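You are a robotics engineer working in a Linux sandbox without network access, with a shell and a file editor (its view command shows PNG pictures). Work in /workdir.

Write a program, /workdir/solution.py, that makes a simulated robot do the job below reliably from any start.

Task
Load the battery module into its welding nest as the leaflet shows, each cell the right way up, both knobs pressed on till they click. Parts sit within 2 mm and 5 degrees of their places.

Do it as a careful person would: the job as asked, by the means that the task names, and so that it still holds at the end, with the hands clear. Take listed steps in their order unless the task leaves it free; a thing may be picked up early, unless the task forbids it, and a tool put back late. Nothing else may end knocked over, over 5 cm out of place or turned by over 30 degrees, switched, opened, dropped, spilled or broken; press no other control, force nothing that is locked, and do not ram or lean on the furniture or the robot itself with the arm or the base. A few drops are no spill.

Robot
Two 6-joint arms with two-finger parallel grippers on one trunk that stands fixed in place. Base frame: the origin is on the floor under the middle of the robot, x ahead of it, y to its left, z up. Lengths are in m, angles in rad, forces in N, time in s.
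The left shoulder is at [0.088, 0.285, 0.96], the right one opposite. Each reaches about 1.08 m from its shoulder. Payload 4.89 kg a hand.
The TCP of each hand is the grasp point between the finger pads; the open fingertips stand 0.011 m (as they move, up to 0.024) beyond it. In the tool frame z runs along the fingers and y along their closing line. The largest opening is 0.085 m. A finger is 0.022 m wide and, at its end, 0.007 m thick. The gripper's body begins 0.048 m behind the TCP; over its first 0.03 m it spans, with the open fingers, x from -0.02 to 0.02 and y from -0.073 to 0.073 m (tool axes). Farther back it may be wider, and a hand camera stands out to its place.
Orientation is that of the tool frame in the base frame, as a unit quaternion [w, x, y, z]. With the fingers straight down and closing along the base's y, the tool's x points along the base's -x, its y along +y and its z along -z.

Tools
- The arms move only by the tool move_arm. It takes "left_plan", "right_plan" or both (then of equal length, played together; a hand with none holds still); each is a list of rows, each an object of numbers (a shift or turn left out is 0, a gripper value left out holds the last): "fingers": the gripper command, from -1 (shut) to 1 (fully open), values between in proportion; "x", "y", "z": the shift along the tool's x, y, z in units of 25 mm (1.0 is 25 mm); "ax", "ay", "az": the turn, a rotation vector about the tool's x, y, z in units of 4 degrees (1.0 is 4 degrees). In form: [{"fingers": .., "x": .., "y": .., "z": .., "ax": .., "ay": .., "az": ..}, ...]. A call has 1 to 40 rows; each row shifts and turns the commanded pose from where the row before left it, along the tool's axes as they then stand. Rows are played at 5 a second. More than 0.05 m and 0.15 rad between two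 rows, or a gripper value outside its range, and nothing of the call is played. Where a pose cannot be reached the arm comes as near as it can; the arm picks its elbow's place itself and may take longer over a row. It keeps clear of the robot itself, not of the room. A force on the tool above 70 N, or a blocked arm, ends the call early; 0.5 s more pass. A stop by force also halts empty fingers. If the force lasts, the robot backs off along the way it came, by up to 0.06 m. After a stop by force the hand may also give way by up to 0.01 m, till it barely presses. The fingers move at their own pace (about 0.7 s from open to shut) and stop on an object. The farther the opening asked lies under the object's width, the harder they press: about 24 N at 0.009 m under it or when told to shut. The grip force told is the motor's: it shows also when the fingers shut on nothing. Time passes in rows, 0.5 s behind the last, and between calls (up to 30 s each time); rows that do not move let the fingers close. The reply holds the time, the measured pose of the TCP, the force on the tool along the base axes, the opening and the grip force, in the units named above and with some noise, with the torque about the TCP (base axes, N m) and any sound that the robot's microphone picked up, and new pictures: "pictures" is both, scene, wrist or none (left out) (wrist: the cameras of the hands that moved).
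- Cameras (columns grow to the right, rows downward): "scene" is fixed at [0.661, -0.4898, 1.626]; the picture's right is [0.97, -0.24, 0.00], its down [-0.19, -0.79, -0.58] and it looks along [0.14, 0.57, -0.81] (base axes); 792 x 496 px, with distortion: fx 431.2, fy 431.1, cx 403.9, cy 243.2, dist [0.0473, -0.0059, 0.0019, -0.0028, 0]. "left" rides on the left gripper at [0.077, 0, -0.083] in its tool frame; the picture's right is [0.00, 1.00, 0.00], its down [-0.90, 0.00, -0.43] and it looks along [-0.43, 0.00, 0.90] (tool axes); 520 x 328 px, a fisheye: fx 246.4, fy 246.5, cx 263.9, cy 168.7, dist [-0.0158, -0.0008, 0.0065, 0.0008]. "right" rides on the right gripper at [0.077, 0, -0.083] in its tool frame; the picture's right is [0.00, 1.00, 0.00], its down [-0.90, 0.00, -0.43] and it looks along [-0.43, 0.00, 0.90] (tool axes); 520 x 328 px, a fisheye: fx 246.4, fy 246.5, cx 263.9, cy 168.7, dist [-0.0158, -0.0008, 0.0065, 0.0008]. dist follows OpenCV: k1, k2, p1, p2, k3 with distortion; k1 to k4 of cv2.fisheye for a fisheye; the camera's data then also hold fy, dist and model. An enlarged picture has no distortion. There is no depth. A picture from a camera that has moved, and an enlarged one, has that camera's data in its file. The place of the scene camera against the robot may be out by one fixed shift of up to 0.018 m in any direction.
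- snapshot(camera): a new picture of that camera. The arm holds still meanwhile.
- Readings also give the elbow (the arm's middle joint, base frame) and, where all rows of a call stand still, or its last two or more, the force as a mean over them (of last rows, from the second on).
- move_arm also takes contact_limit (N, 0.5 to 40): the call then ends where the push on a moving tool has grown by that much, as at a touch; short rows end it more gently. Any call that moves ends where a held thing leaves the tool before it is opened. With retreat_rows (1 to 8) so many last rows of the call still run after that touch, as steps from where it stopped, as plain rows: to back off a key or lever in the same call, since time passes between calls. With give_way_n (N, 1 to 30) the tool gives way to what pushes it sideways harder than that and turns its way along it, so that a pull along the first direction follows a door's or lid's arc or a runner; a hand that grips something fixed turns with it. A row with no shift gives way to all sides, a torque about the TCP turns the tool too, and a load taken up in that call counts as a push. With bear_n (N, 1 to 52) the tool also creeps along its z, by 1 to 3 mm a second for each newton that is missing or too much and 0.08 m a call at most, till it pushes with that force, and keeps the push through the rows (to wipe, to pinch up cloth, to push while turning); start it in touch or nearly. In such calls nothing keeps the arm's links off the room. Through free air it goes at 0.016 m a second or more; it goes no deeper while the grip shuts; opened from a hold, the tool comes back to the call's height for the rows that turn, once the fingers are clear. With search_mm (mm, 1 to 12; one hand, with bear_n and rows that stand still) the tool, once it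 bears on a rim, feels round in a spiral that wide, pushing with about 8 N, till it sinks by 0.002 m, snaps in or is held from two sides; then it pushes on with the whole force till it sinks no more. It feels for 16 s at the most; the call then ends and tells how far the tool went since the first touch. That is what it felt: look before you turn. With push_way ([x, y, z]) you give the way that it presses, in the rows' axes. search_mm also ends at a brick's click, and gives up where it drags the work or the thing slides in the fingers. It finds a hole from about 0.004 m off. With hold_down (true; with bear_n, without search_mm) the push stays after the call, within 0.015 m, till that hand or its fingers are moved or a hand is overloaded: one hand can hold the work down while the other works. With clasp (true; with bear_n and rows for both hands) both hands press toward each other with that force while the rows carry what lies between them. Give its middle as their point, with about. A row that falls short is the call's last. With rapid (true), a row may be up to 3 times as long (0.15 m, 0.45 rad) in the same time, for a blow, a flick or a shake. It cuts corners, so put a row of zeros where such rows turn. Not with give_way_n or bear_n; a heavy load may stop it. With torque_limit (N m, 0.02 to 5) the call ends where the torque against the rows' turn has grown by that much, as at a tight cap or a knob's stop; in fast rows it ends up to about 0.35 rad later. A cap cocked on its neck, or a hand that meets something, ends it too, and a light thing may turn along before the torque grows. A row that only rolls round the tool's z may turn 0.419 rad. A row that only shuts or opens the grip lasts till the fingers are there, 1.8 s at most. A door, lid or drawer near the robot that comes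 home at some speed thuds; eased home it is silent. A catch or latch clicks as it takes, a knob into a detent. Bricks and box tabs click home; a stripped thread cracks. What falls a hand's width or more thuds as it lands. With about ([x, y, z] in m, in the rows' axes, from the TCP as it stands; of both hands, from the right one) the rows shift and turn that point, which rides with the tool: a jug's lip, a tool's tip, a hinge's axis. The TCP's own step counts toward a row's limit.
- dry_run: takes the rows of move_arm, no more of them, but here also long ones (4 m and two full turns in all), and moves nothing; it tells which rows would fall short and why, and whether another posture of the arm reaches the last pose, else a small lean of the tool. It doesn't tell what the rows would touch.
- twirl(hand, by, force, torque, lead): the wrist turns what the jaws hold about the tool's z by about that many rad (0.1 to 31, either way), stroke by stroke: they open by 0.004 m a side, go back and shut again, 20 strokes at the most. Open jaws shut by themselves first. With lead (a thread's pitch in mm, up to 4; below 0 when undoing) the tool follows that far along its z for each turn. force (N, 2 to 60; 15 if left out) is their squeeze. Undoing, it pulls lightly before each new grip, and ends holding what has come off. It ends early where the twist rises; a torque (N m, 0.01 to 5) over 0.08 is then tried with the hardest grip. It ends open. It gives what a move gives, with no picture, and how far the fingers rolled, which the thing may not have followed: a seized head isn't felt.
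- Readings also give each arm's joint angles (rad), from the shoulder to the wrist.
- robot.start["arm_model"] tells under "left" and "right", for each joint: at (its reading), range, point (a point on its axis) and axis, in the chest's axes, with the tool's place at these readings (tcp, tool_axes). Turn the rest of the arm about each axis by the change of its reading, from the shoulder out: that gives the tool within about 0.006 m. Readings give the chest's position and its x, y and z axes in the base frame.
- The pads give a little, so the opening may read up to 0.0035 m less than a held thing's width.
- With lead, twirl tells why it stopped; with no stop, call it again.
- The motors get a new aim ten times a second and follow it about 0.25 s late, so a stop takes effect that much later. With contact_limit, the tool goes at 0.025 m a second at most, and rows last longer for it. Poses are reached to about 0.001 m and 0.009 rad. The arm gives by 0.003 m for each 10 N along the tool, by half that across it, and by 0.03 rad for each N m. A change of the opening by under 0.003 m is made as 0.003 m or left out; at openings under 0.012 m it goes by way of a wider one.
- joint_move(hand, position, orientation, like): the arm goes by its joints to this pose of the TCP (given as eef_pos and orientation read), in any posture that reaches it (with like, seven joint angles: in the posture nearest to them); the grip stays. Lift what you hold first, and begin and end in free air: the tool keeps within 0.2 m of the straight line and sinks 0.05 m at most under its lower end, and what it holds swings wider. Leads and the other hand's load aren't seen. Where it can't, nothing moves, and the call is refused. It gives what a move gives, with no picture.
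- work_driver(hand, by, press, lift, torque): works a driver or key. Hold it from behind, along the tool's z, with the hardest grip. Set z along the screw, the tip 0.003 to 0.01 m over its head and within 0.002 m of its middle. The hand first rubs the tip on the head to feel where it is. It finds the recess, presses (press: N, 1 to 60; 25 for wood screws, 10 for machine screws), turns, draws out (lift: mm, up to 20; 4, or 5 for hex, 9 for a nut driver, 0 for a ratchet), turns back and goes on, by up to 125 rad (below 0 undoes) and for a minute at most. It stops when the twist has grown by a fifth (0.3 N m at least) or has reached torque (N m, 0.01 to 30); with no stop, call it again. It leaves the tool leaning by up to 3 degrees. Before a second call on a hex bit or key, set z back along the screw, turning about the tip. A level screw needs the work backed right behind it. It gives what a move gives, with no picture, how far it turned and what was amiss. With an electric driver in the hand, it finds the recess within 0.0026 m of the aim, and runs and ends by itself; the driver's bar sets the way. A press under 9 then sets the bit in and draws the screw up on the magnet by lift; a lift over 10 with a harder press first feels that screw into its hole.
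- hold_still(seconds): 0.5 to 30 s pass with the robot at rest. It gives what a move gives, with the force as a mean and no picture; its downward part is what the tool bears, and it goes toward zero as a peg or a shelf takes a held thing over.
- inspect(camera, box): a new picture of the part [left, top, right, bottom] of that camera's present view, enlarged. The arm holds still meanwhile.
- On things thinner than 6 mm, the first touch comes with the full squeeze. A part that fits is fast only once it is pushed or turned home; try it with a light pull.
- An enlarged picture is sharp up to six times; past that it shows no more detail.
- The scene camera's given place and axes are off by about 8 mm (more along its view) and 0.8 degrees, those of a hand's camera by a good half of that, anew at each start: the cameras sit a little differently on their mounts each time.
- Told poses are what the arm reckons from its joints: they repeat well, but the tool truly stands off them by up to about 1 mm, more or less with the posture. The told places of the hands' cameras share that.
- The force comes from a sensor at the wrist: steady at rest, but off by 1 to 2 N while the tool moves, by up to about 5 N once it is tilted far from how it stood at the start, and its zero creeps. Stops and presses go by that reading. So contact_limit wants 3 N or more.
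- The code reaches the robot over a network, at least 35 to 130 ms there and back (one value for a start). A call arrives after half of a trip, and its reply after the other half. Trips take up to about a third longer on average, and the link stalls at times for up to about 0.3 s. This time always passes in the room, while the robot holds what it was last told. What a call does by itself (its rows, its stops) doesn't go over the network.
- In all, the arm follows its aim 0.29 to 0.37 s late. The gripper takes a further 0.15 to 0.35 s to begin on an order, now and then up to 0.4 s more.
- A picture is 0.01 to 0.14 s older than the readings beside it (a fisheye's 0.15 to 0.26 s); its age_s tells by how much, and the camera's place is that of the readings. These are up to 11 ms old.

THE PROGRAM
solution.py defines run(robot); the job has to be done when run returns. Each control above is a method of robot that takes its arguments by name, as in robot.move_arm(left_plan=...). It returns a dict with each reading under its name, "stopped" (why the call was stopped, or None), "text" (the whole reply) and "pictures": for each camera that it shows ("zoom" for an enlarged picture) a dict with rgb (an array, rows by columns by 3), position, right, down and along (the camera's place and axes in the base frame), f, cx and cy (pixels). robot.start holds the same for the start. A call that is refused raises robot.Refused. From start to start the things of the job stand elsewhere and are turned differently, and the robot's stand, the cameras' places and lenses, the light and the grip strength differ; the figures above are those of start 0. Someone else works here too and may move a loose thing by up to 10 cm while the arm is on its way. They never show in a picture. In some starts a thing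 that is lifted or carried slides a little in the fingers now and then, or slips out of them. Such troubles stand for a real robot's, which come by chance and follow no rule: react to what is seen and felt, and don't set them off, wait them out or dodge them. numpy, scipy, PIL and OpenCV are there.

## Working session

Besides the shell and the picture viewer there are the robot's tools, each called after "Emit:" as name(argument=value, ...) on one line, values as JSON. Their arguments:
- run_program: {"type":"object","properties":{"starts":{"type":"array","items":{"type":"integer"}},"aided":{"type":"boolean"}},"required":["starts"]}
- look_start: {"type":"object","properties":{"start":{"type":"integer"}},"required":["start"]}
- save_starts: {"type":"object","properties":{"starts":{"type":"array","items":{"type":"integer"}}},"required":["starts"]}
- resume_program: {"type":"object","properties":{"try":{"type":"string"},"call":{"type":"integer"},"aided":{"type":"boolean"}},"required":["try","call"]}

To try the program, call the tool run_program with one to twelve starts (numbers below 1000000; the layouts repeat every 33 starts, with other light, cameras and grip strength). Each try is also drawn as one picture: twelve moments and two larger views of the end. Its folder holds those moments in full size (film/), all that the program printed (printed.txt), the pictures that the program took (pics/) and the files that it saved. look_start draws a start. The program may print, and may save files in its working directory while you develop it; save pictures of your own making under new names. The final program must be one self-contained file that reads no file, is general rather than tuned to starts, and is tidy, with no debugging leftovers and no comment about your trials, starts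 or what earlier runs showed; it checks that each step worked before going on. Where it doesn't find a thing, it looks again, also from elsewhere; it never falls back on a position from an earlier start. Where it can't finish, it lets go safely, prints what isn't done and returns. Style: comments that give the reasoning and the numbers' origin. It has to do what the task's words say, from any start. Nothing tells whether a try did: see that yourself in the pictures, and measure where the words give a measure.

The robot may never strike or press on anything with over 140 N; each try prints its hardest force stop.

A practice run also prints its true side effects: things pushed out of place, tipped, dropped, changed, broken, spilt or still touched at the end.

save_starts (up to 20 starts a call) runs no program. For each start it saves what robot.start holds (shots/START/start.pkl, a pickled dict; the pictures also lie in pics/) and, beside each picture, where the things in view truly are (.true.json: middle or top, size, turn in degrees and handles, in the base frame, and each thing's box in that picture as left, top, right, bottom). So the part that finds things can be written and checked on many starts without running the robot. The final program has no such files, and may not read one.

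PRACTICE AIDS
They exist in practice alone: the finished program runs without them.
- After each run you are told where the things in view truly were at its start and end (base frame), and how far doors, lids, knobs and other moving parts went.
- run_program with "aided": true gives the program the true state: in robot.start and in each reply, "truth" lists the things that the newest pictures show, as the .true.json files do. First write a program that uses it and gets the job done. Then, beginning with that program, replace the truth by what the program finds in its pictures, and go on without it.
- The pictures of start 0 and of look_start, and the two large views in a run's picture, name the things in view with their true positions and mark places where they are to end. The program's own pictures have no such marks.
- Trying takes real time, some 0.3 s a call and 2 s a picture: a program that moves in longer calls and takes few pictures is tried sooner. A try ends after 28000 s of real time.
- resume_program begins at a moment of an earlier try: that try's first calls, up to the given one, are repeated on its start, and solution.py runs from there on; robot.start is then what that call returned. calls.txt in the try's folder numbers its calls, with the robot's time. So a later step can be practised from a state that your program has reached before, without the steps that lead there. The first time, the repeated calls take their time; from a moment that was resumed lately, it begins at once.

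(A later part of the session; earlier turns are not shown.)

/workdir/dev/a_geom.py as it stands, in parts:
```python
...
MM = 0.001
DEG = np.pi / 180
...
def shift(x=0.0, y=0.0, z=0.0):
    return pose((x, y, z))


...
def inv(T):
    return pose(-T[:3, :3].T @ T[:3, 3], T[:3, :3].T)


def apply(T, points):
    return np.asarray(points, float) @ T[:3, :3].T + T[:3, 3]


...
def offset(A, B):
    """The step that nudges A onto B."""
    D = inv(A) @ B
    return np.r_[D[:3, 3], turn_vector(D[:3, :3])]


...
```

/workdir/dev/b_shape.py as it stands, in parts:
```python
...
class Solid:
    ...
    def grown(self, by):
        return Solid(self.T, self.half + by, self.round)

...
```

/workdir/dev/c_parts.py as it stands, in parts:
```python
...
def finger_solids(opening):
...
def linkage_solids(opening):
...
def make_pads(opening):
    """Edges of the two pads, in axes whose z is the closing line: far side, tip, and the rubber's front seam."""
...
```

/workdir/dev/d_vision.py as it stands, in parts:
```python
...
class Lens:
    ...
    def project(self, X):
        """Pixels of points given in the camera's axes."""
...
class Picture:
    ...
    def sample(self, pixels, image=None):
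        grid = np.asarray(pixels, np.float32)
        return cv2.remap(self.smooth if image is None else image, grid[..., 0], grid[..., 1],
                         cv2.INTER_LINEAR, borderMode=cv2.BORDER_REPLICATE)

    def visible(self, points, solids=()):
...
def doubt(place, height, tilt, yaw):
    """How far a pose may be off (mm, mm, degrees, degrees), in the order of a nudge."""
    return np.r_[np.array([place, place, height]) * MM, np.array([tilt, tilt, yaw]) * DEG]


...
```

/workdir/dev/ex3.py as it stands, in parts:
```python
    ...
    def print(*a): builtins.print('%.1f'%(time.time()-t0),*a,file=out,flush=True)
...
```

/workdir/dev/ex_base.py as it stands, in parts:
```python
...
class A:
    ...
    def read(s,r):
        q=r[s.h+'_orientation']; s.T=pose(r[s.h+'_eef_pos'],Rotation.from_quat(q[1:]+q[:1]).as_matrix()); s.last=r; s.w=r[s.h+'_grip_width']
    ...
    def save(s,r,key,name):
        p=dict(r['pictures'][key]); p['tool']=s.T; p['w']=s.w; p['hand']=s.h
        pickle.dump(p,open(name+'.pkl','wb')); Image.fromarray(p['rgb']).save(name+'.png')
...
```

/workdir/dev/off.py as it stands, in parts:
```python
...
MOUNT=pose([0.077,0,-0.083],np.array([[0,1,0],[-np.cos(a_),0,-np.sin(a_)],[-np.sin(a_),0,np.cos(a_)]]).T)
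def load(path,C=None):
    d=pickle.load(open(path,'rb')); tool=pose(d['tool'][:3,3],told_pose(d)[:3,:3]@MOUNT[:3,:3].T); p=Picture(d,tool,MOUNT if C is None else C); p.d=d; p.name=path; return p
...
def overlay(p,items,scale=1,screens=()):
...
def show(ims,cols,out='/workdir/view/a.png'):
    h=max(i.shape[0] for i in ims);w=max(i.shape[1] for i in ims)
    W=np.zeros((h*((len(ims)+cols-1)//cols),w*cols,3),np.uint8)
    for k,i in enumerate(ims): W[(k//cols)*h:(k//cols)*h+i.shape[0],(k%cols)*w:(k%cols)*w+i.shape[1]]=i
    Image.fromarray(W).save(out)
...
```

```bash
cd /workdir; cat dev/d_vision.py dev/off.py
```

```text
# ----------------------------------------------------------------------------------------------
# Pictures, and fitting a shape's edges to them.
# ----------------------------------------------------------------------------------------------

class Lens:
    def __init__(self, data):
        self.focal = np.array([data["f"], data.get("fy", data["f"])], float)
        self.centre = np.array([data["cx"], data["cy"]], float)
        self.model = data.get("model")
        self.k = np.asarray(data.get("dist", np.zeros(5)), float)
        self.size = np.array(data["rgb"].shape[1::-1])

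    def project(self, X):
        """Pixels of points given in the camera's axes."""
        k = self.k
        if self.model == "fisheye":
            r = np.maximum(np.hypot(X[..., 0], X[..., 1]), 1e-9)
            a = np.arctan2(r, X[..., 2])
            aa = a * a
            m = X[..., :2] * (a * (1 + aa * (k[0] + aa * (k[1] + aa * (k[2] + aa * k[3])))) / r)[..., None]
        else:
            m = X[..., :2] / np.maximum(X[..., 2:], 1e-3)
            if self.model == "radial":
                x, y = np.clip(m[..., 0], -2, 2), np.clip(m[..., 1], -2, 2)
                rr = x * x + y * y
                gain = 1 + rr * (k[0] + rr * (k[1] + rr * k[4]))
                m = np.stack([x * gain + 2 * k[2] * x * y + k[3] * (rr + 2 * x * x),
                              y * gain + 2 * k[3] * x * y + k[2] * (rr + 2 * y * y)], axis=-1)
        return m * self.focal + self.centre

    def shows(self, X, border=3):
        u = self.project(X)
        ahead = X[..., 2] > 0.5 * np.linalg.norm(X, axis=-1)   # the fisheye is black beyond some 60 degrees
        return ahead & (u > border).all(axis=-1) & (u < self.size - 1 - border).all(axis=-1)


def told_pose(data):
    u, _, v = np.linalg.svd(np.c_[data["right"], data["down"], data["along"]])
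    return pose(data["position"], u @ v)


class Picture:
    """A picture, white-balanced so that the table reads about 1, with the place it was taken from."""

    def __init__(self, data, tool, mount, screens=()):
        self.lens, self.tool, self.mount, self.screens = Lens(data), tool, mount, list(screens)
        rgb = np.asarray(data["rgb"], np.float32)
        # The table is the largest pale area in every view; its median colour serves as white.
        some = rgb[::4, ::4].reshape(-1, 3)
        pale = some[some.min(axis=1) > 0.62 * some.max(axis=1)]
        pale = pale if len(pale) > 200 else some
        bright = pale.sum(axis=1)
        self.white = np.median(pale[bright > 0.62 * np.percentile(bright, 92)], axis=0)
        self.image = rgb / np.maximum(self.white, 1)
        self.smooth = cv2.GaussianBlur(self.image, (0, 0), 0.9)

    @property
    def T(self):
        return self.tool @ self.mount

    @property
    def eye(self):
        return self.T[:3, 3]

    def sample(self, pixels, image=None):
        grid = np.asarray(pixels, np.float32)
        return cv2.remap(self.smooth if image is None else image, grid[..., 0], grid[..., 1],
                         cv2.INTER_LINEAR, borderMode=cv2.BORDER_REPLICATE)

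    def visible(self, points, solids=()):
        seen = self.lens.shows(apply(inv(self.T), points))
        eye, middle = self.eye, points.mean(axis=0)
        sight = unit(middle - eye)
        spread = np.linalg.norm(points - middle, axis=1).max()
        for solid in self.screens + list(solids):
            if np.linalg.norm(np.cross(solid.T[:3, 3] - eye, sight)) < solid.radius + spread:
                seen &= ~solid.hides(eye, points)
        return seen

    def colours(self, points):
        return self.sample(self.lens.project(apply(inv(self.T), points))[None])[0]


class Matches:
    """For each visible edge point of a shape, the nearest fitting edge in one picture."""

    def __init__(self, picture, shape, T, reach, screens=(), creases=True):
        self.picture = picture
        point, tangent, outward, colour, crease = shape.seen_from(apply(inv(T), picture.eye))
        own = [solid.grown(-0.45 * MM) for solid in shape.at(T)]
        keep = picture.visible(apply(T, point), own + list(screens)) & (creases | ~crease)
        self.point, tangent, outward, colour = point[keep], tangent[keep], outward[keep], colour[keep]
        self.crease, self.count = crease[keep], int(keep.sum())
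        if not self.count:
            return
        C, lens = inv(picture.T) @ T, picture.lens
        X = apply(C, self.point)
        u = lens.project(X)
        along = unit(lens.project(apply(C, self.point + 1e-4 * tangent)) - u)
        self.normal = np.c_[along[:, 1], -along[:, 0]]
        out = lens.project(apply(C, self.point + 1e-4 * outward)) - u
        self.normal *= np.where((self.normal * out).sum(axis=1) < 0, -1, 1)[:, None]
        self.pixel = np.linalg.norm(X, axis=1) / lens.focal[0] * (1 if lens.model == "fisheye" else unit(X)[:, 2])

        span = np.maximum(reach / self.pixel, 2.0)
        steps = np.arange(-np.ceil(span.max()) - 2, np.ceil(span.max()) + 3)
        line = u[:, None] + steps[None, :, None] * self.normal[:, None]
        profile = sum(picture.sample(line + side * along[:, None]) for side in (-1.5, 0, 1.5)) / 3
        change, steps = profile[:, :-2] - profile[:, 2:], steps[1:-1]
        strength = np.where(colour.any(axis=1)[:, None], (change * colour[:, None]).sum(axis=2),
                            np.linalg.norm(change, axis=2) * 0.58)
        # A change is judged against the brightness there, so that edges on black parts count too.
        floor = 0.008 + 0.028 * profile[:, 1:-1].mean(axis=2)
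        peak = np.zeros(strength.shape, bool)
        peak[:, 1:-1] = (strength[:, 1:-1] >= strength[:, :-2]) & (strength[:, 1:-1] > strength[:, 2:])
        peak &= (strength > floor) & (np.abs(steps) <= span[:, None])
        merit = np.where(peak, strength * np.exp(-(steps / span[:, None]) ** 2), 0)
        i, best = np.arange(self.count), np.clip(merit.argmax(axis=1), 1, len(steps) - 2)
        a, b, c = strength[i, best - 1], strength[i, best], strength[i, best + 1]
        where = steps[best] + np.clip(0.5 * (a - c) / np.minimum(a - 2 * b + c, -1e-9), -1, 1)
        self.found = merit.max(axis=1) > 0
        self.quality = self.found * np.clip(b / (3 * floor[i, best]), 0, 1)
        self.target = u + where[:, None] * self.normal

    def miss(self, T):
        """How far each edge lies from its match, as a length at the thing's distance."""
        u = self.picture.lens.project(apply(inv(self.picture.T) @ T, self.point))
        return ((u - self.target) * self.normal).sum(axis=1) * self.pixel

    def slopes(self, T):
        """Change of the misses with a nudge of the thing, and with a nudge of the camera."""
        C, lens = inv(self.picture.T) @ T, self.picture.lens
        X = apply(C, self.point)
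        u = lens.project(X)
        g = np.stack([((lens.project(X + 1e-5 * e) - u) * self.normal).sum(axis=1) for e in np.eye(3)], axis=1)
        g *= self.pixel[:, None] / 1e-5
        own = g @ C[:3, :3]
        return np.c_[own, np.cross(self.point, own)], -np.c_[g, np.cross(X, g)]

    def weights(self, miss, reach):
        # Neighbouring points err alike, so each counts as if it were good to 0.5 mm or a pixel.
        return self.quality / (1 + (miss / (0.3 * reach)) ** 2) ** 2 / (0.5 * MM + self.pixel) ** 2


def doubt(place, height, tilt, yaw):
    """How far a pose may be off (mm, mm, degrees, degrees), in the order of a nudge."""
    return np.r_[np.array([place, place, height]) * MM, np.array([tilt, tilt, yaw]) * DEG]


class Fit:
    """The pose that lays a shape's edges on those in the pictures, sought from a guess."""

    REACHES = np.array([12, 8, 5.5, 4, 2.8, 2, 1.4, 1, 0.7, 0.7]) * MM

    def __init__(self, shape, guess, pictures, spread, reach=4 * MM, screens=(), start=None):
        self.shape, self.T = shape, guess if start is None else start
        self.score, self.count, self.error = 0.0, 0, np.full(6, np.inf)
        prior = np.diag(1 / spread ** 2)
        for r in self.REACHES[self.REACHES <= reach * 1.01]:
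            sets = [Matches(p, shape, self.T, r, screens, r < 3 * MM) for p in pictures]
            sets = [m for m in sets if m.count]
            if not sets:
                return
            for _ in range(3):
                H, g = prior.copy(), prior @ offset(guess, self.T)
                for m in sets:
                    miss, J = m.miss(self.T), m.slopes(self.T)[0]
                    w = m.weights(miss, r)
                    H += J.T @ (J * w[:, None])
                    g += J.T @ (w * miss)
                self.T = nudge(self.T, -np.linalg.solve(H, g))
        # The score is the share of the visible outline that has a matching edge right on it.
        hits = np.concatenate([(m.found & (np.abs(m.miss(self.T)) < 0.3 * MM + 0.5 * m.pixel))[~m.crease] for m in sets])
        self.sets, self.count = sets, len(hits)
        self.score = hits.mean() if self.count else 0.0
        self.error = np.sqrt(np.diag(np.linalg.inv(H)))
# offline helpers
import pickle, glob, sys
for f in ['a_geom','b_shape','d_vision']: exec(open(f'/workdir/dev/{f}.py').read())
from PIL import Image
np.set_printoptions(precision=2,suppress=True,linewidth=160)
a_=25.45*DEG
MOUNT=pose([0.077,0,-0.083],np.array([[0,1,0],[-np.cos(a_),0,-np.sin(a_)],[-np.sin(a_),0,np.cos(a_)]]).T)
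def load(path,C=None):
    d=pickle.load(open(path,'rb')); tool=pose(d['tool'][:3,3],told_pose(d)[:3,:3]@MOUNT[:3,:3].T); p=Picture(d,tool,MOUNT if C is None else C); p.d=d; p.name=path; return p
def ortho(p,T,xr,yr,res):
    xs=np.arange(xr[0],xr[1],res)*MM; ys=np.arange(yr[1],yr[0],-res)*MM
    X,Y=np.meshgrid(xs,ys); P=np.stack([X,Y,0*X],-1)
    im=np.clip(p.sample(p.lens.project(apply(inv(p.T)@T,P)),p.image)*200,0,255).astype(np.uint8)
    return im
def grid(im,xr,yr,res,step=10):
    im=im.copy()
    for x in range(int(np.ceil(xr[0]/step))*step,xr[1],step):
        for y in range(int(np.ceil(yr[0]/step))*step,yr[1],step):
            cv2.circle(im,(int(round((x-xr[0])/res)),int(round((yr[1]-y)/res))),2 if x==0 or y==0 else 1,(255,255,0) if x%50==0 or y==0 else (0,0,255),-1)
    return im
def overlay(p,items,scale=1,screens=()):
    im=np.clip(p.image**0.7*200,0,255).astype(np.uint8)
    im=cv2.resize(im,None,fx=scale,fy=scale,interpolation=cv2.INTER_CUBIC) if scale!=1 else im.copy()
    for shape,T in items:
        m=Matches(p,shape,T,0.7*MM,screens)
        if not m.count: continue
        u=p.lens.project(apply(inv(p.T)@T,m.point)); ok=m.found&(np.abs(m.miss(T))<0.3*MM+0.5*m.pixel)
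        for a,o in zip(u,ok): cv2.circle(im,tuple(int(round(v*16)) for v in (a+0.5)*scale-0.5),18,(0,255,0) if o else (255,0,255),-1,cv2.LINE_AA,4)
    return im
def show(ims,cols,out='/workdir/view/a.png'):
    h=max(i.shape[0] for i in ims);w=max(i.shape[1] for i in ims)
    W=np.zeros((h*((len(ims)+cols-1)//cols),w*cols,3),np.uint8)
    for k,i in enumerate(ims): W[(k//cols)*h:(k//cols)*h+i.shape[0],(k%cols)*w:(k%cols)*w+i.shape[1]]=i
    Image.fromarray(W).save(out)
from scipy.optimize import least_squares
def bundle(groups,C,dims,free,reaches,freeC=True,verbose=True):
    """groups: list of dict(make,T,pics,spread[,tool]); dims: dict; free: names"""
    for r in reaches:
        r*=MM
        for g in groups:
            for p in g['pics']: p.mount=C
            g.setdefault('T0',g['T'])
            sh=g['make'](dims); g['sets']=[m for m in (Matches(p,sh,g['T'],r,(),r<3*MM) for p in g['pics']) if m.count]
            for m in g['sets']:
                eye=apply(inv(g['T']),m.picture.eye); P=sh.seen_from(eye)[0]
                idx=[np.argmin(np.linalg.norm(P-q,axis=1)) for q in m.point]; m.dP=[]
                for k in free:
                    d2=dict(dims); d2[k]+=1e-4; P2=g['make'](d2).seen_from(eye)[0]
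                    m.dP.append((P2[idx]-P[idx])/1e-4 if P2.shape==P.shape else 0*m.point)
        for it in range(3):
            n=6+6*len(groups)+len(free); H=np.zeros((n,n)); b=np.zeros(n)
            H[:6,:6]=np.diag(1/doubt(10,10,2,2)**2)*(1 if freeC else 1e10)
            H[n-len(free):,n-len(free):]+=np.eye(len(free))/2**2
            for i,g in enumerate(groups):
                s=slice(6+6*i,12+6*i); H[s,s]+=np.diag(1/g['spread']**2); b[s]+=offset(g['T0'],g['T'])/g['spread']**2
                for m in g['sets']:
                    e=m.miss(g['T']); Jo,Jc=m.slopes(g['T']); J=np.zeros((m.count,n)); J[:,:6]=Jc; J[:,s]=Jo
                    for k in range(len(free)): J[:,n-len(free)+k]=(Jo[:,:3]*m.dP[k]).sum(1)
                    w=m.weights(e,r); H+=J.T@(J*w[:,None]); b+=J.T@(w*e)
            x=-np.linalg.solve(H,b); C=nudge(C,x[:6])
            for i,g in enumerate(groups):
                g['T']=nudge(g['T'],x[6+6*i:12+6*i])
                for p in g['pics']: p.mount=C
                for m in g['sets']:
                    for k in range(len(free)): m.point=m.point+m.dP[k]*x[n-len(free)+k]
            for k,f in enumerate(free): dims[f]+=x[n-len(free)+k]
    if verbose:
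        o=offset(MOUNT,C); sd=np.sqrt(np.diag(np.linalg.inv(H))); print('C',o[:3]/MM,o[3:]/DEG)
        for g in groups:
            print(g['make'](dims).name,g['T'][:3,3]/MM,'yaw %.2f tilt %.2f'%(yaw_of(g['T'])/DEG,tilt_of(g['T'])/DEG),' '.join('%.2f/%.2f'%((m.found&(abs(m.miss(g['T']))<0.4*MM)).mean(),np.median(abs(m.miss(g['T'])[m.found]))/MM) for m in g['sets']))
        print({k:(round(float(dims[k]),2),round(float(sd[n-len(free)+i]),2)) for i,k in enumerate(free)})
    return C
```

```bash
cd /workdir; cat dev/ex_base.py dev/ex5.py dev/mont.py; cat dev/t6.py
```

```text
import pickle, time, builtins
from PIL import Image
T0=time.time(); LOG=open('log.txt','w')
def log(*a): builtins.print('%.1f'%(time.time()-T0),*a,file=LOG,flush=True)
a_=np.arctan2(0.4297,0.903)
MOUNT=pose([0.077,0,-0.083],np.array([[0,1,0],[-np.cos(a_),0,-np.sin(a_)],[-np.sin(a_),0,np.cos(a_)]]).T)
class A:
    def __init__(s,robot,h):
        s.r=robot; s.h=h; s.k=Kinematics(robot.start['arm_model'][h],robot.start['chest position']); s.read(robot.start); s.aim=s.T.copy()
    def read(s,r):
        q=r[s.h+'_orientation']; s.T=pose(r[s.h+'_eef_pos'],Rotation.from_quat(q[1:]+q[:1]).as_matrix()); s.last=r; s.w=r[s.h+'_grip_width']
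    def play(s,poses,f=None,rest=2,**kw):
        rows=[];P=s.aim
        for T in poses:
            o=offset(P,T);P=T; rows.append(dict(zip(['x','y','z','ax','ay','az'],map(float,np.r_[o[:3]/0.025,o[3:]/(4*DEG)]))))
        rows+=[{} for _ in range(rest)]
        if f is not None: rows[0]['fingers']=float(np.clip(2*f/0.085-1,-1,1))
        s.aim=P
        for i in range(0,len(rows),40):
            s.read(s.r.move_arm(**{s.h+'_plan':rows[i:i+40]},**kw))
            if s.last['stopped']: s.aim=s.T.copy(); break
        o=offset(P,s.T); r=s.last
        log(s.h,r['t'],'at',s.T[:3,3],'err',(o[:3]*1e3).round(1),(o[3:]/DEG).round(2),'F',r[s.h+'_contact_force'],r[s.h+'_wrist_torque'],'w',s.w,r[s.h+'_finger_force'],r['stopped'],r.get('sound',''))
        return r
    def swing(s,T,f=None):
        q0=s.k.joints(s.aim,0.3); q1=s.k.joints(T)
        if q1 is None: log('unreachable',T[:3,3]); return False
        n=1
        while True:
            P=[s.k.forward(q0+(q1-q0)*i/n) for i in range(n+1)]
            o=np.array([offset(a,b) for a,b in zip(P,P[1:])])
            if np.linalg.norm(o[:,:3],axis=1).max()<0.045 and np.linalg.norm(o[:,3:],axis=1).max()<0.14: break
            n+=1
        s.play(P[1:],f); return True
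    def line(s,T,step=0.02,f=None,rest=2,**kw):
        o=offset(s.aim,T); n=max(1,int(np.ceil(max(np.linalg.norm(o[:3])/step,np.linalg.norm(o[3:])/0.12))))
        return s.play([nudge(s.aim,o*(i+1)/n) for i in range(n)],f,rest,**kw)
    def view(s,P,dist,heading,pitch,off=-12):
        R=pointing_down(heading*DEG,pitch*DEG); a=(25.45+off)*DEG
        c=np.array(P)-dist*(R[:3,:3]@[-np.sin(a),0,np.cos(a)])
        R[:3,3]=c-R[:3,:3]@MOUNT[:3,3]
        if R[2,3]<0.89 and P[0]>0.78: log('too low',R[:3,3]); return False
        return s.swing(R)
    def save(s,r,key,name):
        p=dict(r['pictures'][key]); p['tool']=s.T; p['w']=s.w; p['hand']=s.h
        pickle.dump(p,open(name+'.pkl','wb')); Image.fromarray(p['rgb']).save(name+'.png')
    def snap(s,name): s.save(s.r.snapshot(camera=s.h),s.h,name)
    def zoom(s,P,rad,name):
        d=apply(inv(s.T@MOUNT),P); r=np.hypot(d[0],d[1]); u=np.array([263.9,168.7])+246.4*np.arctan2(r,d[2])*d[:2]/r
        w=246.4*np.arctan(rad/np.linalg.norm(d))
        s.save(s.r.inspect(camera=s.h,box=[int(max(0,u[0]-w)),int(max(0,u[1]-w)),int(min(520,u[0]+w)),int(min(328,u[1]+w))]),'zoom',name)
def run(robot):
    for h,ys in (('right',(-0.42,-0.14)),('left',(0.42,0.14))):
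        a=A(robot,h); i=0
        for y in ys:
            for x,pitch in ((0.73,10),(1.0,-12)):
                a.view([x,y,0.74],0.43,180,pitch,-13)
                a.zoom([x,y,0.74],0.19,f'sv_{h}{i}')
                if i==0:
                    a.zoom(apply(a.T,[0,0,-0.005]),0.062,f'fing_{h}')
                i+=1
        a.swing(pointing_down(np.pi)+shift(0.52,0.45*np.sign(ys[0]),1.08)-np.eye(4))
import sys
from PIL import Image
def mont(files,cols,out='/workdir/view/a.png',scale=1):
    ims=[Image.open(f).convert('RGB') for f in files]
    if scale!=1: ims=[i.resize((int(i.width*scale),int(i.height*scale)),Image.LANCZOS) for i in ims]
    w=max(i.width for i in ims);h=max(i.height for i in ims)
    W=Image.new('RGB',(w*cols,h*((len(ims)+cols-1)//cols)))
    for k,i in enumerate(ims): W.paste(i,((k%cols)*w,(k//cols)*h))
    W.save(out)
if __name__=='__main__':
    d=sys.argv[1]; cols=int(sys.argv[2]); scale=float(sys.argv[3])
    mont([d+'/'+n+'.png' for n in sys.argv[4:]],cols,scale=scale)
__name__='x'
exec(open('/workdir/dev/t3.py').read())
C,dims,Ts=pickle.load(open('/workdir/dev/fit1.pkl','rb')); C=MOUNT@C
P=lambda n:[load(f,C) for f in sorted(glob.glob(D+n+'?.pkl'))]
def line(a,b,n,normal): return np.linspace(a,b,n),np.tile(normal,(n,1)).astype(float)
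def fingers(d):
    s=Shape('fingers')
    for sg in (-1,1):
        s.edge(line((-24,-d['fx']),(4,-d['fx']),16,(0,-1)),sg*d['fw'],DARK,face=-sg,crease=False)
        s.edge(line((d['ft'],-5),(d['ft'],4),10,(1,0)),sg*d['fw'],DARK,face=-sg,crease=False)
        s.edge(line((-24,d['fx']),(4,d['fx']),16,(0,1)),sg*(d['fw']+d['fp']),DARK,face=-sg,paint=True)
    return s
dims.update(fx=11.,ft=11.5,fw=42.6,fp=1.3)
G=[dict(make=m,T=T,pics=P(n),spread=doubt(5,1,.1,2)) for m,T,n in zip([upper,plate,nest,lower],Ts,['upper','plate','nest','lower'])]
C=bundle(G,C,dims,[],[2,1.5,1,1,0.7,0.7])
F=P('fingersR'); FT=pose(rotation=np.c_[EZ,EX,EY])
g=[dict(make=fingers,T=F[0].tool@FT,pics=F,spread=doubt(5,5,2,2))]
bundle(g,C,dims,[],[2.5,2,1.5],freeC=False,verbose=False)
bundle(g,C,dims,['fx','fp'],[1,1,.7,.7],freeC=False)
o=offset(F[0].tool,g[0]['T']@inv(FT)); print('fingers in tool',o[:3]/MM,o[3:]/DEG)
# nest alone
g2=[dict(G[2])]; bundle(g2,C,dims,[],[1,.7,.7])
CL=MOUNT@shift(z=0.002)@pickle.load(open('/workdir/dev/C_left1.pkl','rb'))
def mask(d):
    s=Shape('mask'); s.slab(rectangle((-92,92),(-28,28),6),(15,20),PLAIN)
    for x,y in HOLES: s.edge(circle(x,y,4,12),20,LIGHT,hole=True,paint=True)
    for x in (-1,1): s.edge(circle(x*80,0,5.3,14),20,PLAIN,hole=True,paint=True)
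    return s
def cell(d):
    s=Shape('cell'); s.rod(0,0,10.5,(22,58),BLUE); s.rod(0,0,10.5,(61,69),RED); s.edge(circle(0,0,10.5,40),69.4,RED); s.edge(circle(0,0,4.55,20),70,RED,hole=True,paint=True)
    return s
GL=[dict(make=mask,T=flat(0.727,0.337,0.74,-123*DEG),pics=P('mask'),spread=doubt(3,3,.1,2)),dict(make=cell,T=flat(0.828,0.235,0.74,0),pics=P('cell'),spread=doubt(3,3,.1,.1))]
CL=bundle(GL,CL,dims,[],[4,3,2,1.5,1,1,.7,.7])
FL=[load(D+'fingersL0.pkl',CL)]; g3=[dict(make=fingers,T=FL[0].tool@FT,pics=FL,spread=doubt(5,5,2,2))]
bundle(g3,CL,dims,[],[3,2.5,2,1.5,1,1,.7,.7],freeC=False); o=offset(FL[0].tool,g3[0]['T']@inv(FT)); print('fingers in tool',o[:3]/MM,o[3:]/DEG)
show([overlay(F[0],[(fingers(dims),g[0]['T'])])[130:440],overlay(F[1],[(fingers(dims),g[0]['T'])])[60:370],overlay(FL[0],[(fingers(dims),g3[0]['T'])])[100:410]],3)
```

```bash
cd /workdir; python3 dev/mont.py runs/009_start2 5 0.6 sv_right0 sv_right1 sv_right2 sv_right3 fing_right sv_left0 sv_left1 sv_left2 sv_left3 fing_left; ls runs/009_start2 runs/009_start2/pics | head -60; python3 -c "
import json
d=json.load(open('shots/2/pics/000_scene.true.json'))
print(type(d)); 
for t in (d if isinstance(d,list) else d.get('things',d)): print(t)
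" | cut -c1-260
```

```text
runs/009_start2:
calls.txt
film
film.png
fing_left.pkl
fing_left.png
fing_right.pkl
fing_right.png
log.txt
pics
printed.txt
solution.py
sv_left0.pkl
sv_left0.png
sv_left1.pkl
sv_left1.png
sv_left2.pkl
sv_left2.png
sv_left3.pkl
sv_left3.png
sv_right0.pkl
sv_right0.png
sv_right1.pkl
sv_right1.png
sv_right2.pkl
sv_right2.png
sv_right3.pkl
sv_right3.png

runs/009_start2/pics:
000_left.json
000_left.png
000_right.json
000_right.png
000_scene.json
000_scene.png
002_zoom.json
002_zoom.png
003_zoom.json
003_zoom.png
005_zoom.json
005_zoom.png
008_zoom.json
008_zoom.png
009_zoom.json
009_zoom.png
013_zoom.json
013_zoom.png
014_zoom.json
014_zoom.png
016_zoom.json
016_zoom.png
019_zoom.json
019_zoom.png
020_zoom.json
020_zoom.png
<class 'dict'>
{'name': 'insulating plate', 'centre': [0.735, -0.31, 0.752], 'size': [0.184, 0.056, 0.004], 'yaw': -90.0, 'tilt': 0, 'foot_top_z': [0.75, 0.754], 'box': [460, 135, 518, 197]}
{'name': 'lower cell frame', 'centre': [1.029, -0.318, 0.775], 'size': [0.184, 0.056, 0.058], 'yaw': -145.0, 'tilt': 4, 'foot_top_z': [0.74, 0.809], 'box': [344, 92, 422, 126]}
{'name': 'upper cell frame', 'centre': [0.816, -0.309, 0.758], 'size': [0.184, 0.056, 0.016], 'yaw': -90.0, 'tilt': 0, 'foot_top_z': [0.75, 0.766], 'box': [428, 120, 487, 183]}
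{'name': 'battery cell', 'centre': [0.796, 0.404, 0.775], 'size': [0.021, 0.021, 0.07], 'yaw': 64.0, 'tilt': 0, 'foot_top_z': [0.74, 0.81], 'box': [261, 390, 279, 416]}
{'name': 'battery cell', 'centre': [0.875, 0.378, 0.775], 'size': [0.021, 0.021, 0.07], 'yaw': -15.0, 'tilt': 0, 'foot_top_z': [0.74, 0.81], 'box': [235, 357, 255, 382]}
{'name': 'battery cell', 'centre': [0.828, 0.287, 0.775], 'size': [0.021, 0.021, 0.07], 'yaw': -90.0, 'tilt': 0, 'foot_top_z': [0.74, 0.81], 'box': [289, 330, 304, 354]}
{'name': 'battery cell', 'centre': [0.882, 0.287, 0.775], 'size': [0.021, 0.021, 0.07], 'yaw': -90.0, 'tilt': 0, 'foot_top_z': [0.74, 0.81], 'box': [265, 316, 281, 340]}
{'name': 'battery cell', 'centre': [0.828, 0.235, 0.775], 'size': [0.021, 0.021, 0.07], 'yaw': -90.0, 'tilt': 0, 'foot_top_z': [0.74, 0.81], 'box': [306, 309, 320, 332]}
{'name': 'battery cell', 'centre': [0.882, 0.235, 0.775], 'size': [0.021, 0.021, 0.07], 'yaw': -90.0, 'tilt': 0, 'foot_top_z': [0.74, 0.81], 'box': [282, 296, 298, 319]}
{'name': 'battery cell', 'centre': [0.828, 0.183, 0.775], 'size': [0.021, 0.021, 0.07], 'yaw': -90.0, 'tilt': 0, 'foot_top_z': [0.74, 0.81]}
{'name': 'battery cell', 'centre': [0.882, 0.183, 0.775], 'size': [0.021, 0.021, 0.07], 'yaw': -90.0, 'tilt': 0, 'foot_top_z': [0.74, 0.81], 'box': [299, 276, 314, 299]}
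{'name': 'battery cell', 'centre': [0.717, 0.022, 0.775], 'size': [0.021, 0.021, 0.07], 'yaw': 122.0, 'tilt': 0, 'foot_top_z': [0.74, 0.81], 'box': [416, 255, 427, 269]}
{'name': 'battery cell', 'centre': [0.882, 0.131, 0.775], 'size': [0.021, 0.021, 0.07], 'yaw': -90.0, 'tilt': 0, 'foot_top_z': [0.74, 0.81]}
{'name': 'bridge bus bar', 'centre': [0.637, -0.021, 0.746], 'size': [0.048, 0.048, 0.012], 'yaw': 170.0, 'tilt': 0, 'foot_top_z': [0.74, 0.752], 'box': [451, 265, 481, 288]}
{'name': 'bridge bus bar', 'centre': [0.913, -0.107, 0.746], 'size': [0.048, 0.048, 0.012], 'yaw': -104.0, 'tilt': 0, 'foot_top_z': [0.74, 0.752], 'box': [360, 183, 389, 207]}
{'name': 'welding mask', 'centre': [0.73, 0.224, 0.75], 'size': [0.184, 0.056, 0.02], 'yaw': 64.0, 'tilt': 0, 'foot_top_z': [0.74, 0.76], 'box': [311, 348, 359, 376]}
```

View /workdir/view/a.png

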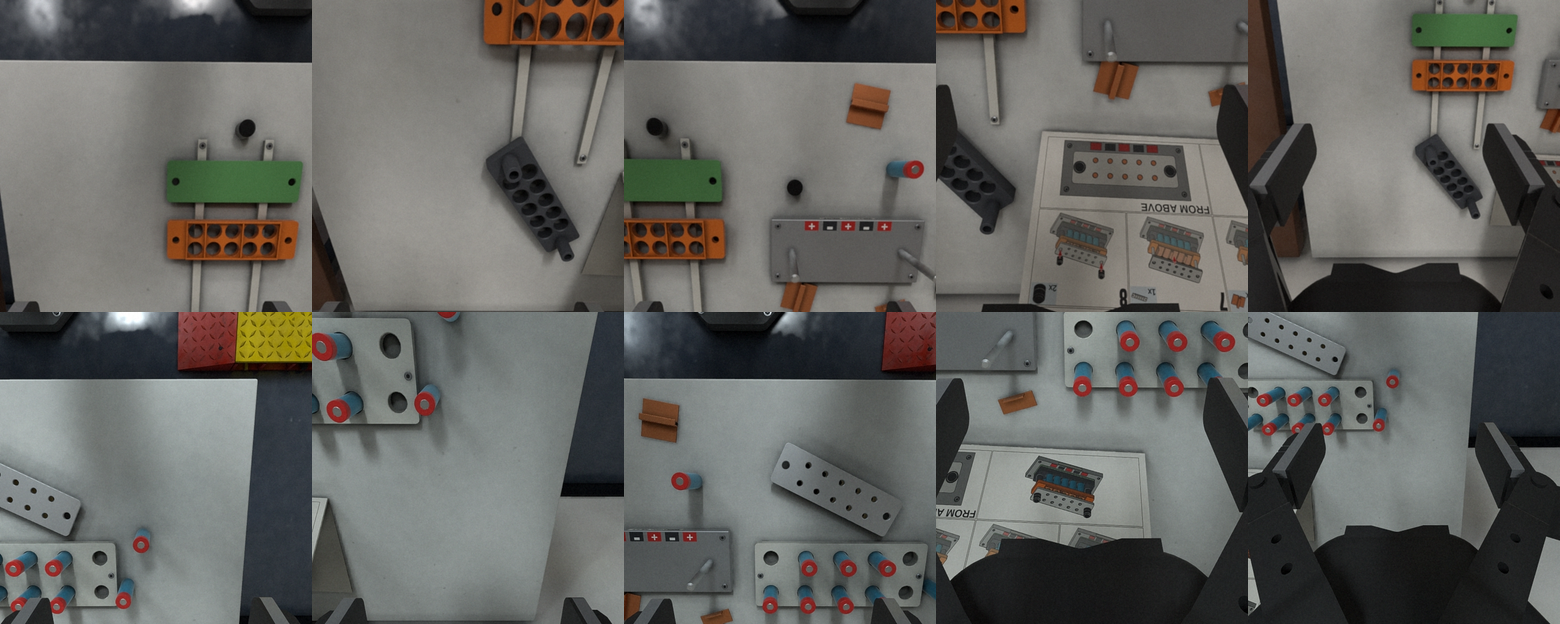

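```bash
cd /workdir; sed -i "s/for f in \['a_geom','b_shape','d_vision'\]/for f in ['a_geom','b_shape','c_parts','d_vision']/" dev/off.py
cat > dev/t7.py <<'EOF'
exec(open('/workdir/dev/off.py').read())
import time
def calibrate(p,opening):
    pads=make_pads(opening); guess=p.tool@PADS_AXES; p.mount=MOUNT
    fits=[]
    for along in (-12,-6,0,6,12):
        for side in (-3,3):
            start=p.T@shift(side*MM,0,along*MM)@inv(p.T)@guess
            fits.append(Fit(pads,guess,[p],doubt(8,8,1.5,1.5),4*MM,start=start))
    fits.sort(key=lambda f:-f.score)
    f=fits[0]
    mount=PADS_AXES@inv(f.T)@p.T
    return mount,fits
ims=[];out={}
for s in (2,6,10,15,20,29):
    for h in ('right','left'):
        p=load(f'/workdir/runs/009_start{s}/fing_{h}.pkl'); t=time.time()
        m,fits=calibrate(p,p.d['w']); o=offset(MOUNT,m); out[s,h]=m
        print(s,h,p.d['w'],o[:3]/MM,o[3:]/DEG,'score',np.round([f.score for f in fits],2),fits[0].count,'%.2fs'%(time.time()-t))
        ims.append(overlay(p,[(make_pads(p.d['w']),fits[0].T)])[100:420])
pickle.dump(out,open('/workdir/dev/mounts9.pkl','wb'))
show(ims,3)
EOF
python3 dev/t7.py
```

```text
2 right 0.0852 [2.06 0.44 3.52] [-0.3   0.27  0.02] score [0.94 0.94 0.94 0.94 0.94 0.58 0.58 0.49 0.12 0.06] 128 0.09s
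2 left 0.0852 [ 2.09  5.51 -9.2 ] [ 0.17  0.11 -0.08] score [0.88 0.88 0.88 0.56 0.41 0.27 0.23 0.23 0.2  0.11] 128 0.09s
6 right 0.0852 [ 1.44  0.11 -6.53] [-0.18 -0.03 -0.07] score [0.91 0.91 0.91 0.91 0.52 0.49 0.48 0.48 0.41 0.32] 128 0.09s
6 left 0.0852 [ -0.81  -0.38 -11.04] [ 0.11  0.24 -0.03] score [0.92 0.92 0.92 0.47 0.47 0.45 0.41 0.41 0.41 0.31] 128 0.09s
10 right 0.0852 [ 4.23 -4.71 -0.48] [ 0.04 -0.01  0.14] score [0.99 0.99 0.99 0.99 0.39 0.29 0.27 0.27 0.22 0.2 ] 128 0.09s
10 left 0.0852 [ 3.17  1.51 -0.14] [-0.45  0.12 -0.01] score [0.95 0.95 0.95 0.95 0.95 0.95 0.95 0.48 0.48 0.23] 128 0.09s
15 right 0.0851 [-2.47 -1.19 -3.7 ] [-0.13  0.11 -0.45] score [0.91 0.91 0.91 0.5  0.47 0.45 0.43 0.43 0.38 0.3 ] 128 0.09s
15 left 0.0851 [ 2.61 -2.54  1.73] [-0.16 -0.11  0.04] score [1.   1.   1.   1.   0.52 0.5  0.34 0.3  0.29 0.2 ] 128 0.09s
20 right 0.0851 [-1.48  2.94 -6.88] [-0.06  0.16 -0.07] score [1.   1.   1.   0.65 0.52 0.5  0.48 0.48 0.48 0.2 ] 128 0.09s
20 left 0.0851 [ 4.81 -1.29 -0.71] [-0.04  0.38  0.49] score [0.98 0.98 0.98 0.88 0.48 0.48 0.31 0.3  0.29 0.14] 128 0.09s
29 right 0.0851 [ 0.74  2.2  -3.59] [ 0.24 -0.13  0.14] score [0.95 0.95 0.95 0.95 0.95 0.51 0.5  0.49 0.46 0.42] 128 0.09s
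29 left 0.0851 [-3.91 -1.45  3.67] [ 0.06 -0.02 -0.43] score [1.   1.   1.   1.   1.   0.49 0.44 0.31 0.28 0.19] 128 0.09s
```

View /workdir/view/a.png

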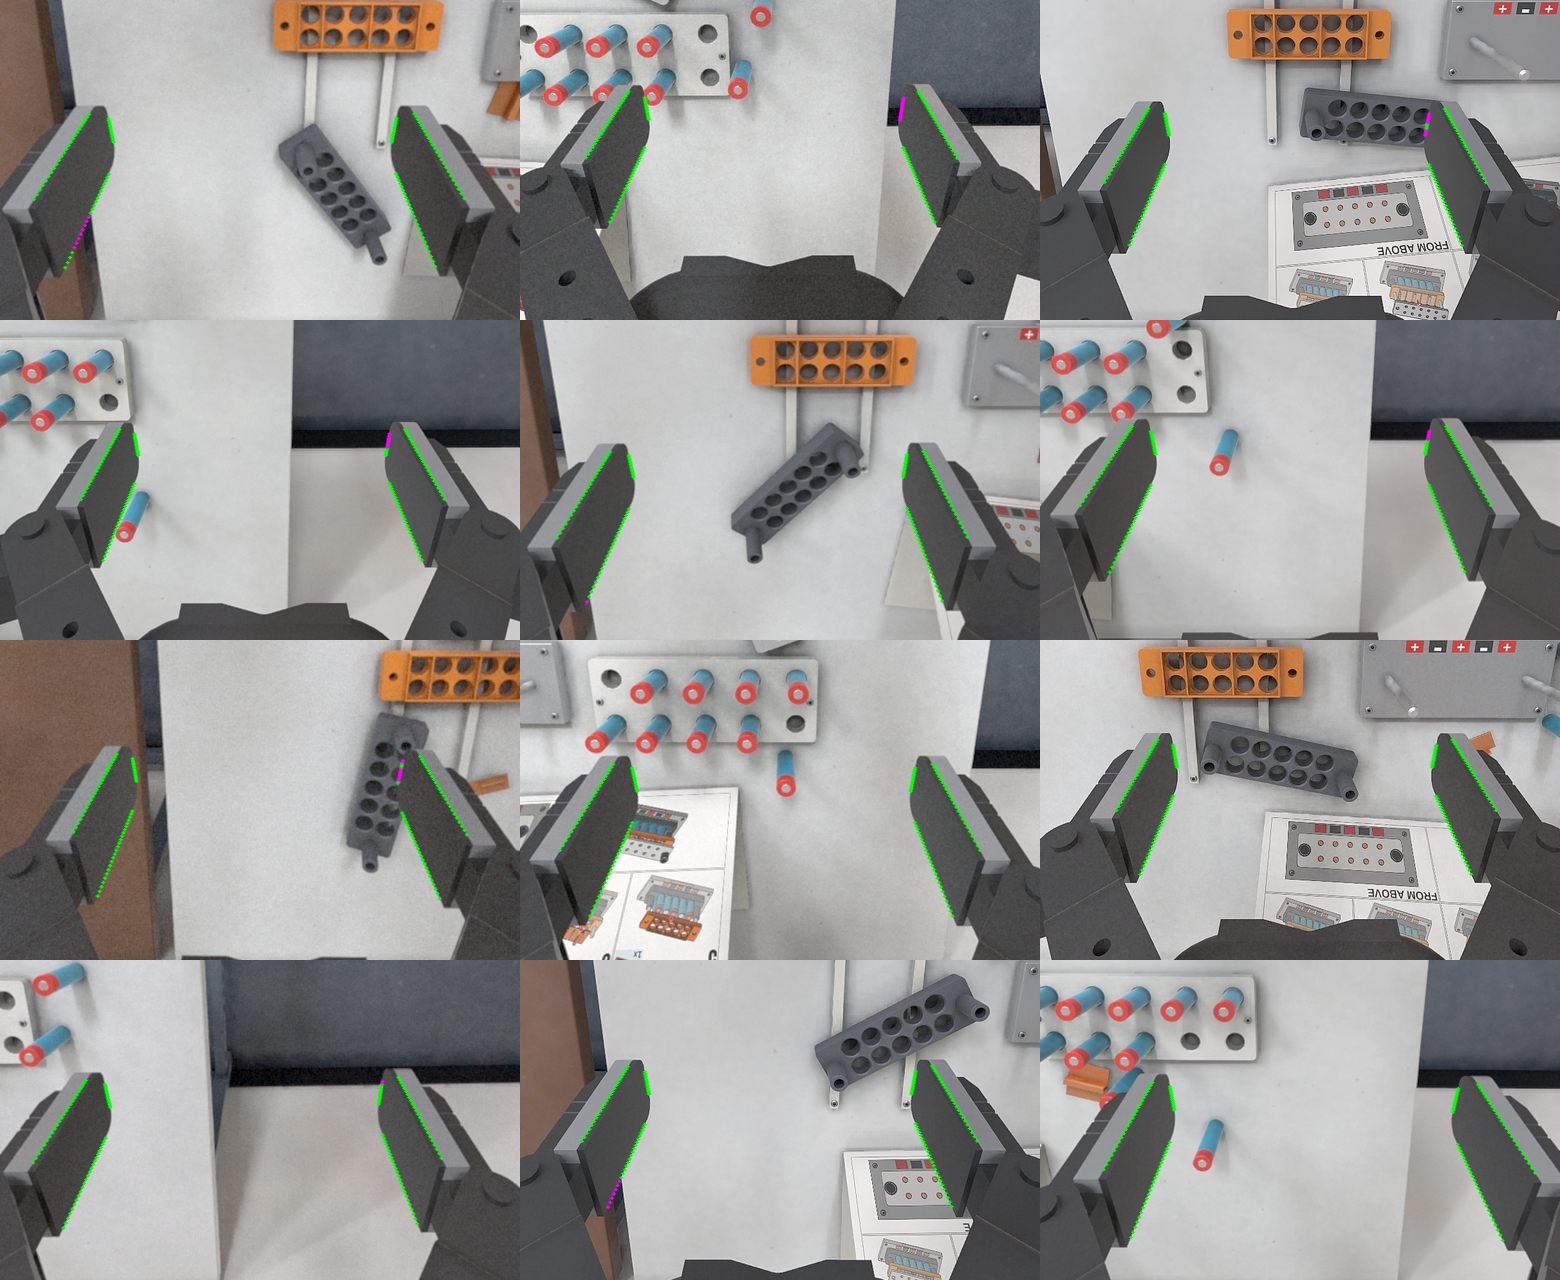

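```bash
cd /workdir; cat > dev/t8.py <<'EOF'
exec(open('/workdir/dev/off.py').read())
import json
M=pickle.load(open('/workdir/dev/mounts9.pkl','rb'))
def pics(s):
    out=[]
    for f in sorted(glob.glob(f'/workdir/runs/009_start{s}/sv_*.pkl')):
        h='left' if 'left' in f else 'right'
        p=load(f,M[s,h]); p.screens=[x.at(p.tool).grown(3*MM) for x in finger_solids(0.085)+linkage_solids(0.085)+PALM]; out.append(p)
    return out
def mosaic(P,z,res=2*MM):
    X,Y=np.meshgrid(np.arange(1.25,0.5,-res),np.arange(0.7,-0.7,-res),indexing='ij'); G=np.stack([X,Y,0*X+z],-1)
    S=np.zeros(G.shape);W=np.zeros(G.shape[:2])
    for p in P:
        v=p.visible(G.reshape(-1,3)).reshape(X.shape)
        c=p.sample(p.lens.project(apply(inv(p.T),G)))
        w=v*np.exp(-(np.linalg.norm(G[...,:2]-p.eye[:2],axis=-1)/0.1)**2*1.5)
        S+=c*w[...,None];W+=w
    return np.clip(S/np.maximum(W,1e-30)[...,None]*200,0,255).astype(np.uint8)
if __name__=='__main__':
    show([mosaic(pics(s),0.75) for s in (2,6,10,15,20,29)],2)
EOF
time python3 dev/t8.py
```

```text
real	0m23.581s
user	0m42.874s
sys	0m2.701s
```

View /workdir/view/a.png

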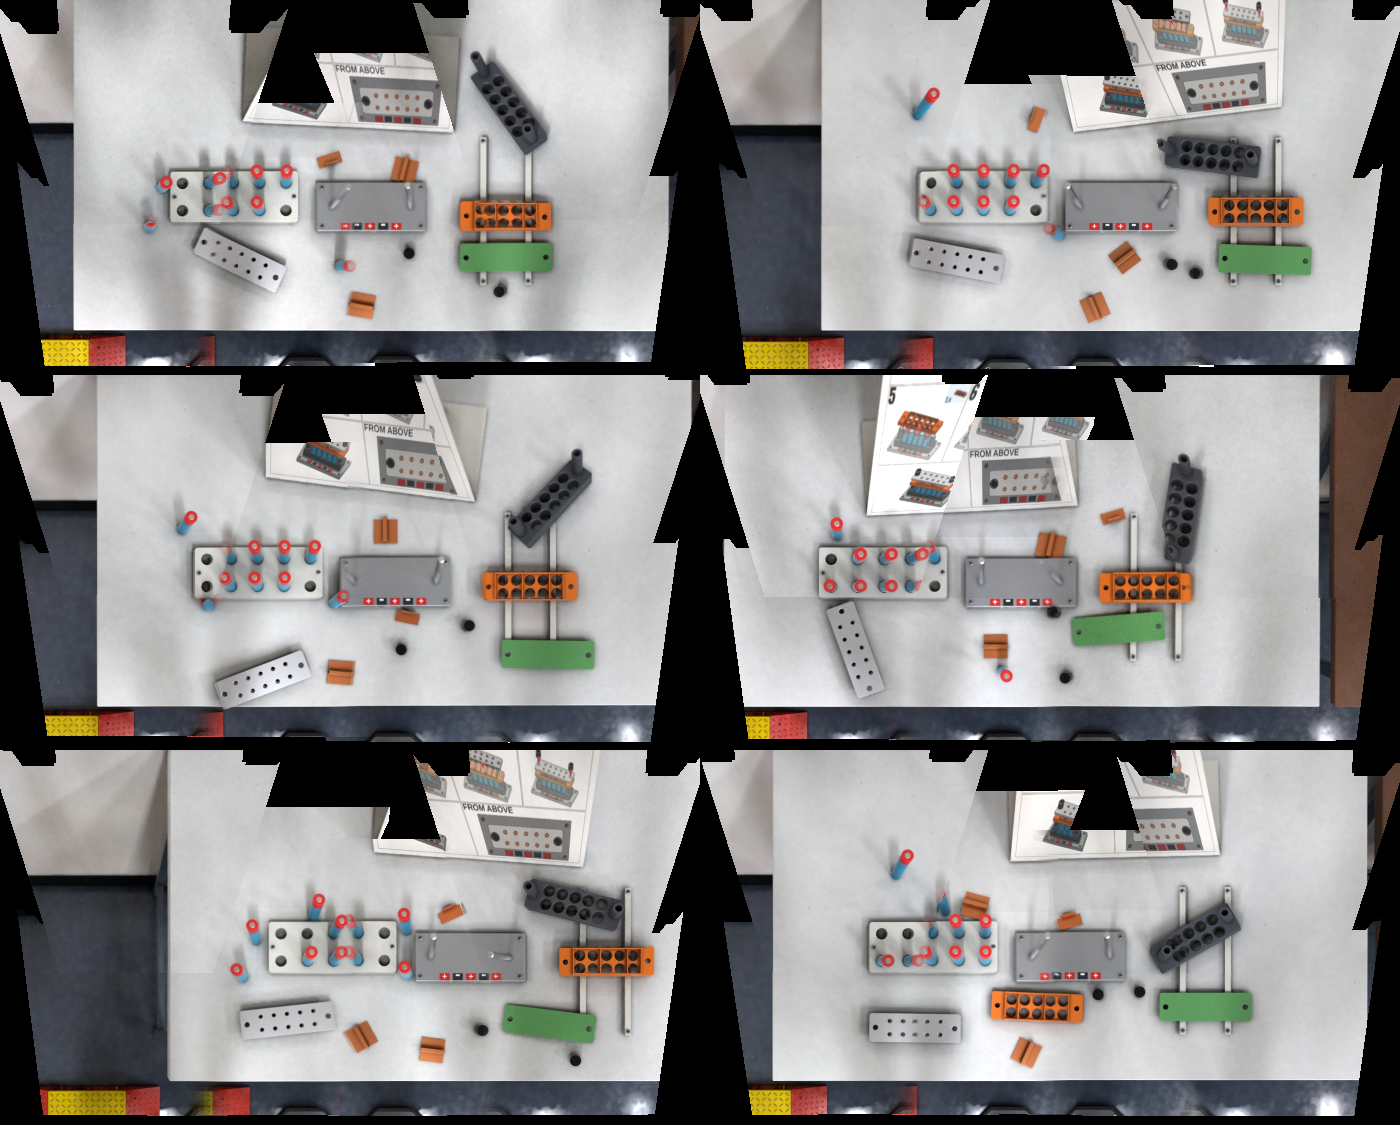

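```bash
cd /workdir
python3 - <<'EOF'
from PIL import Image
ims=[Image.open(f'/workdir/runs/009_start{s}/pics/000_scene.png').convert('RGB') for s in (6,10,15,20)]
W=Image.new('RGB',(792*2,496*2))
for k,i in enumerate(ims): W.paste(i,((k%2)*792,(k//2)*496))
W.save('/workdir/view/a.png')
EOF
```

```text
(no output)
```

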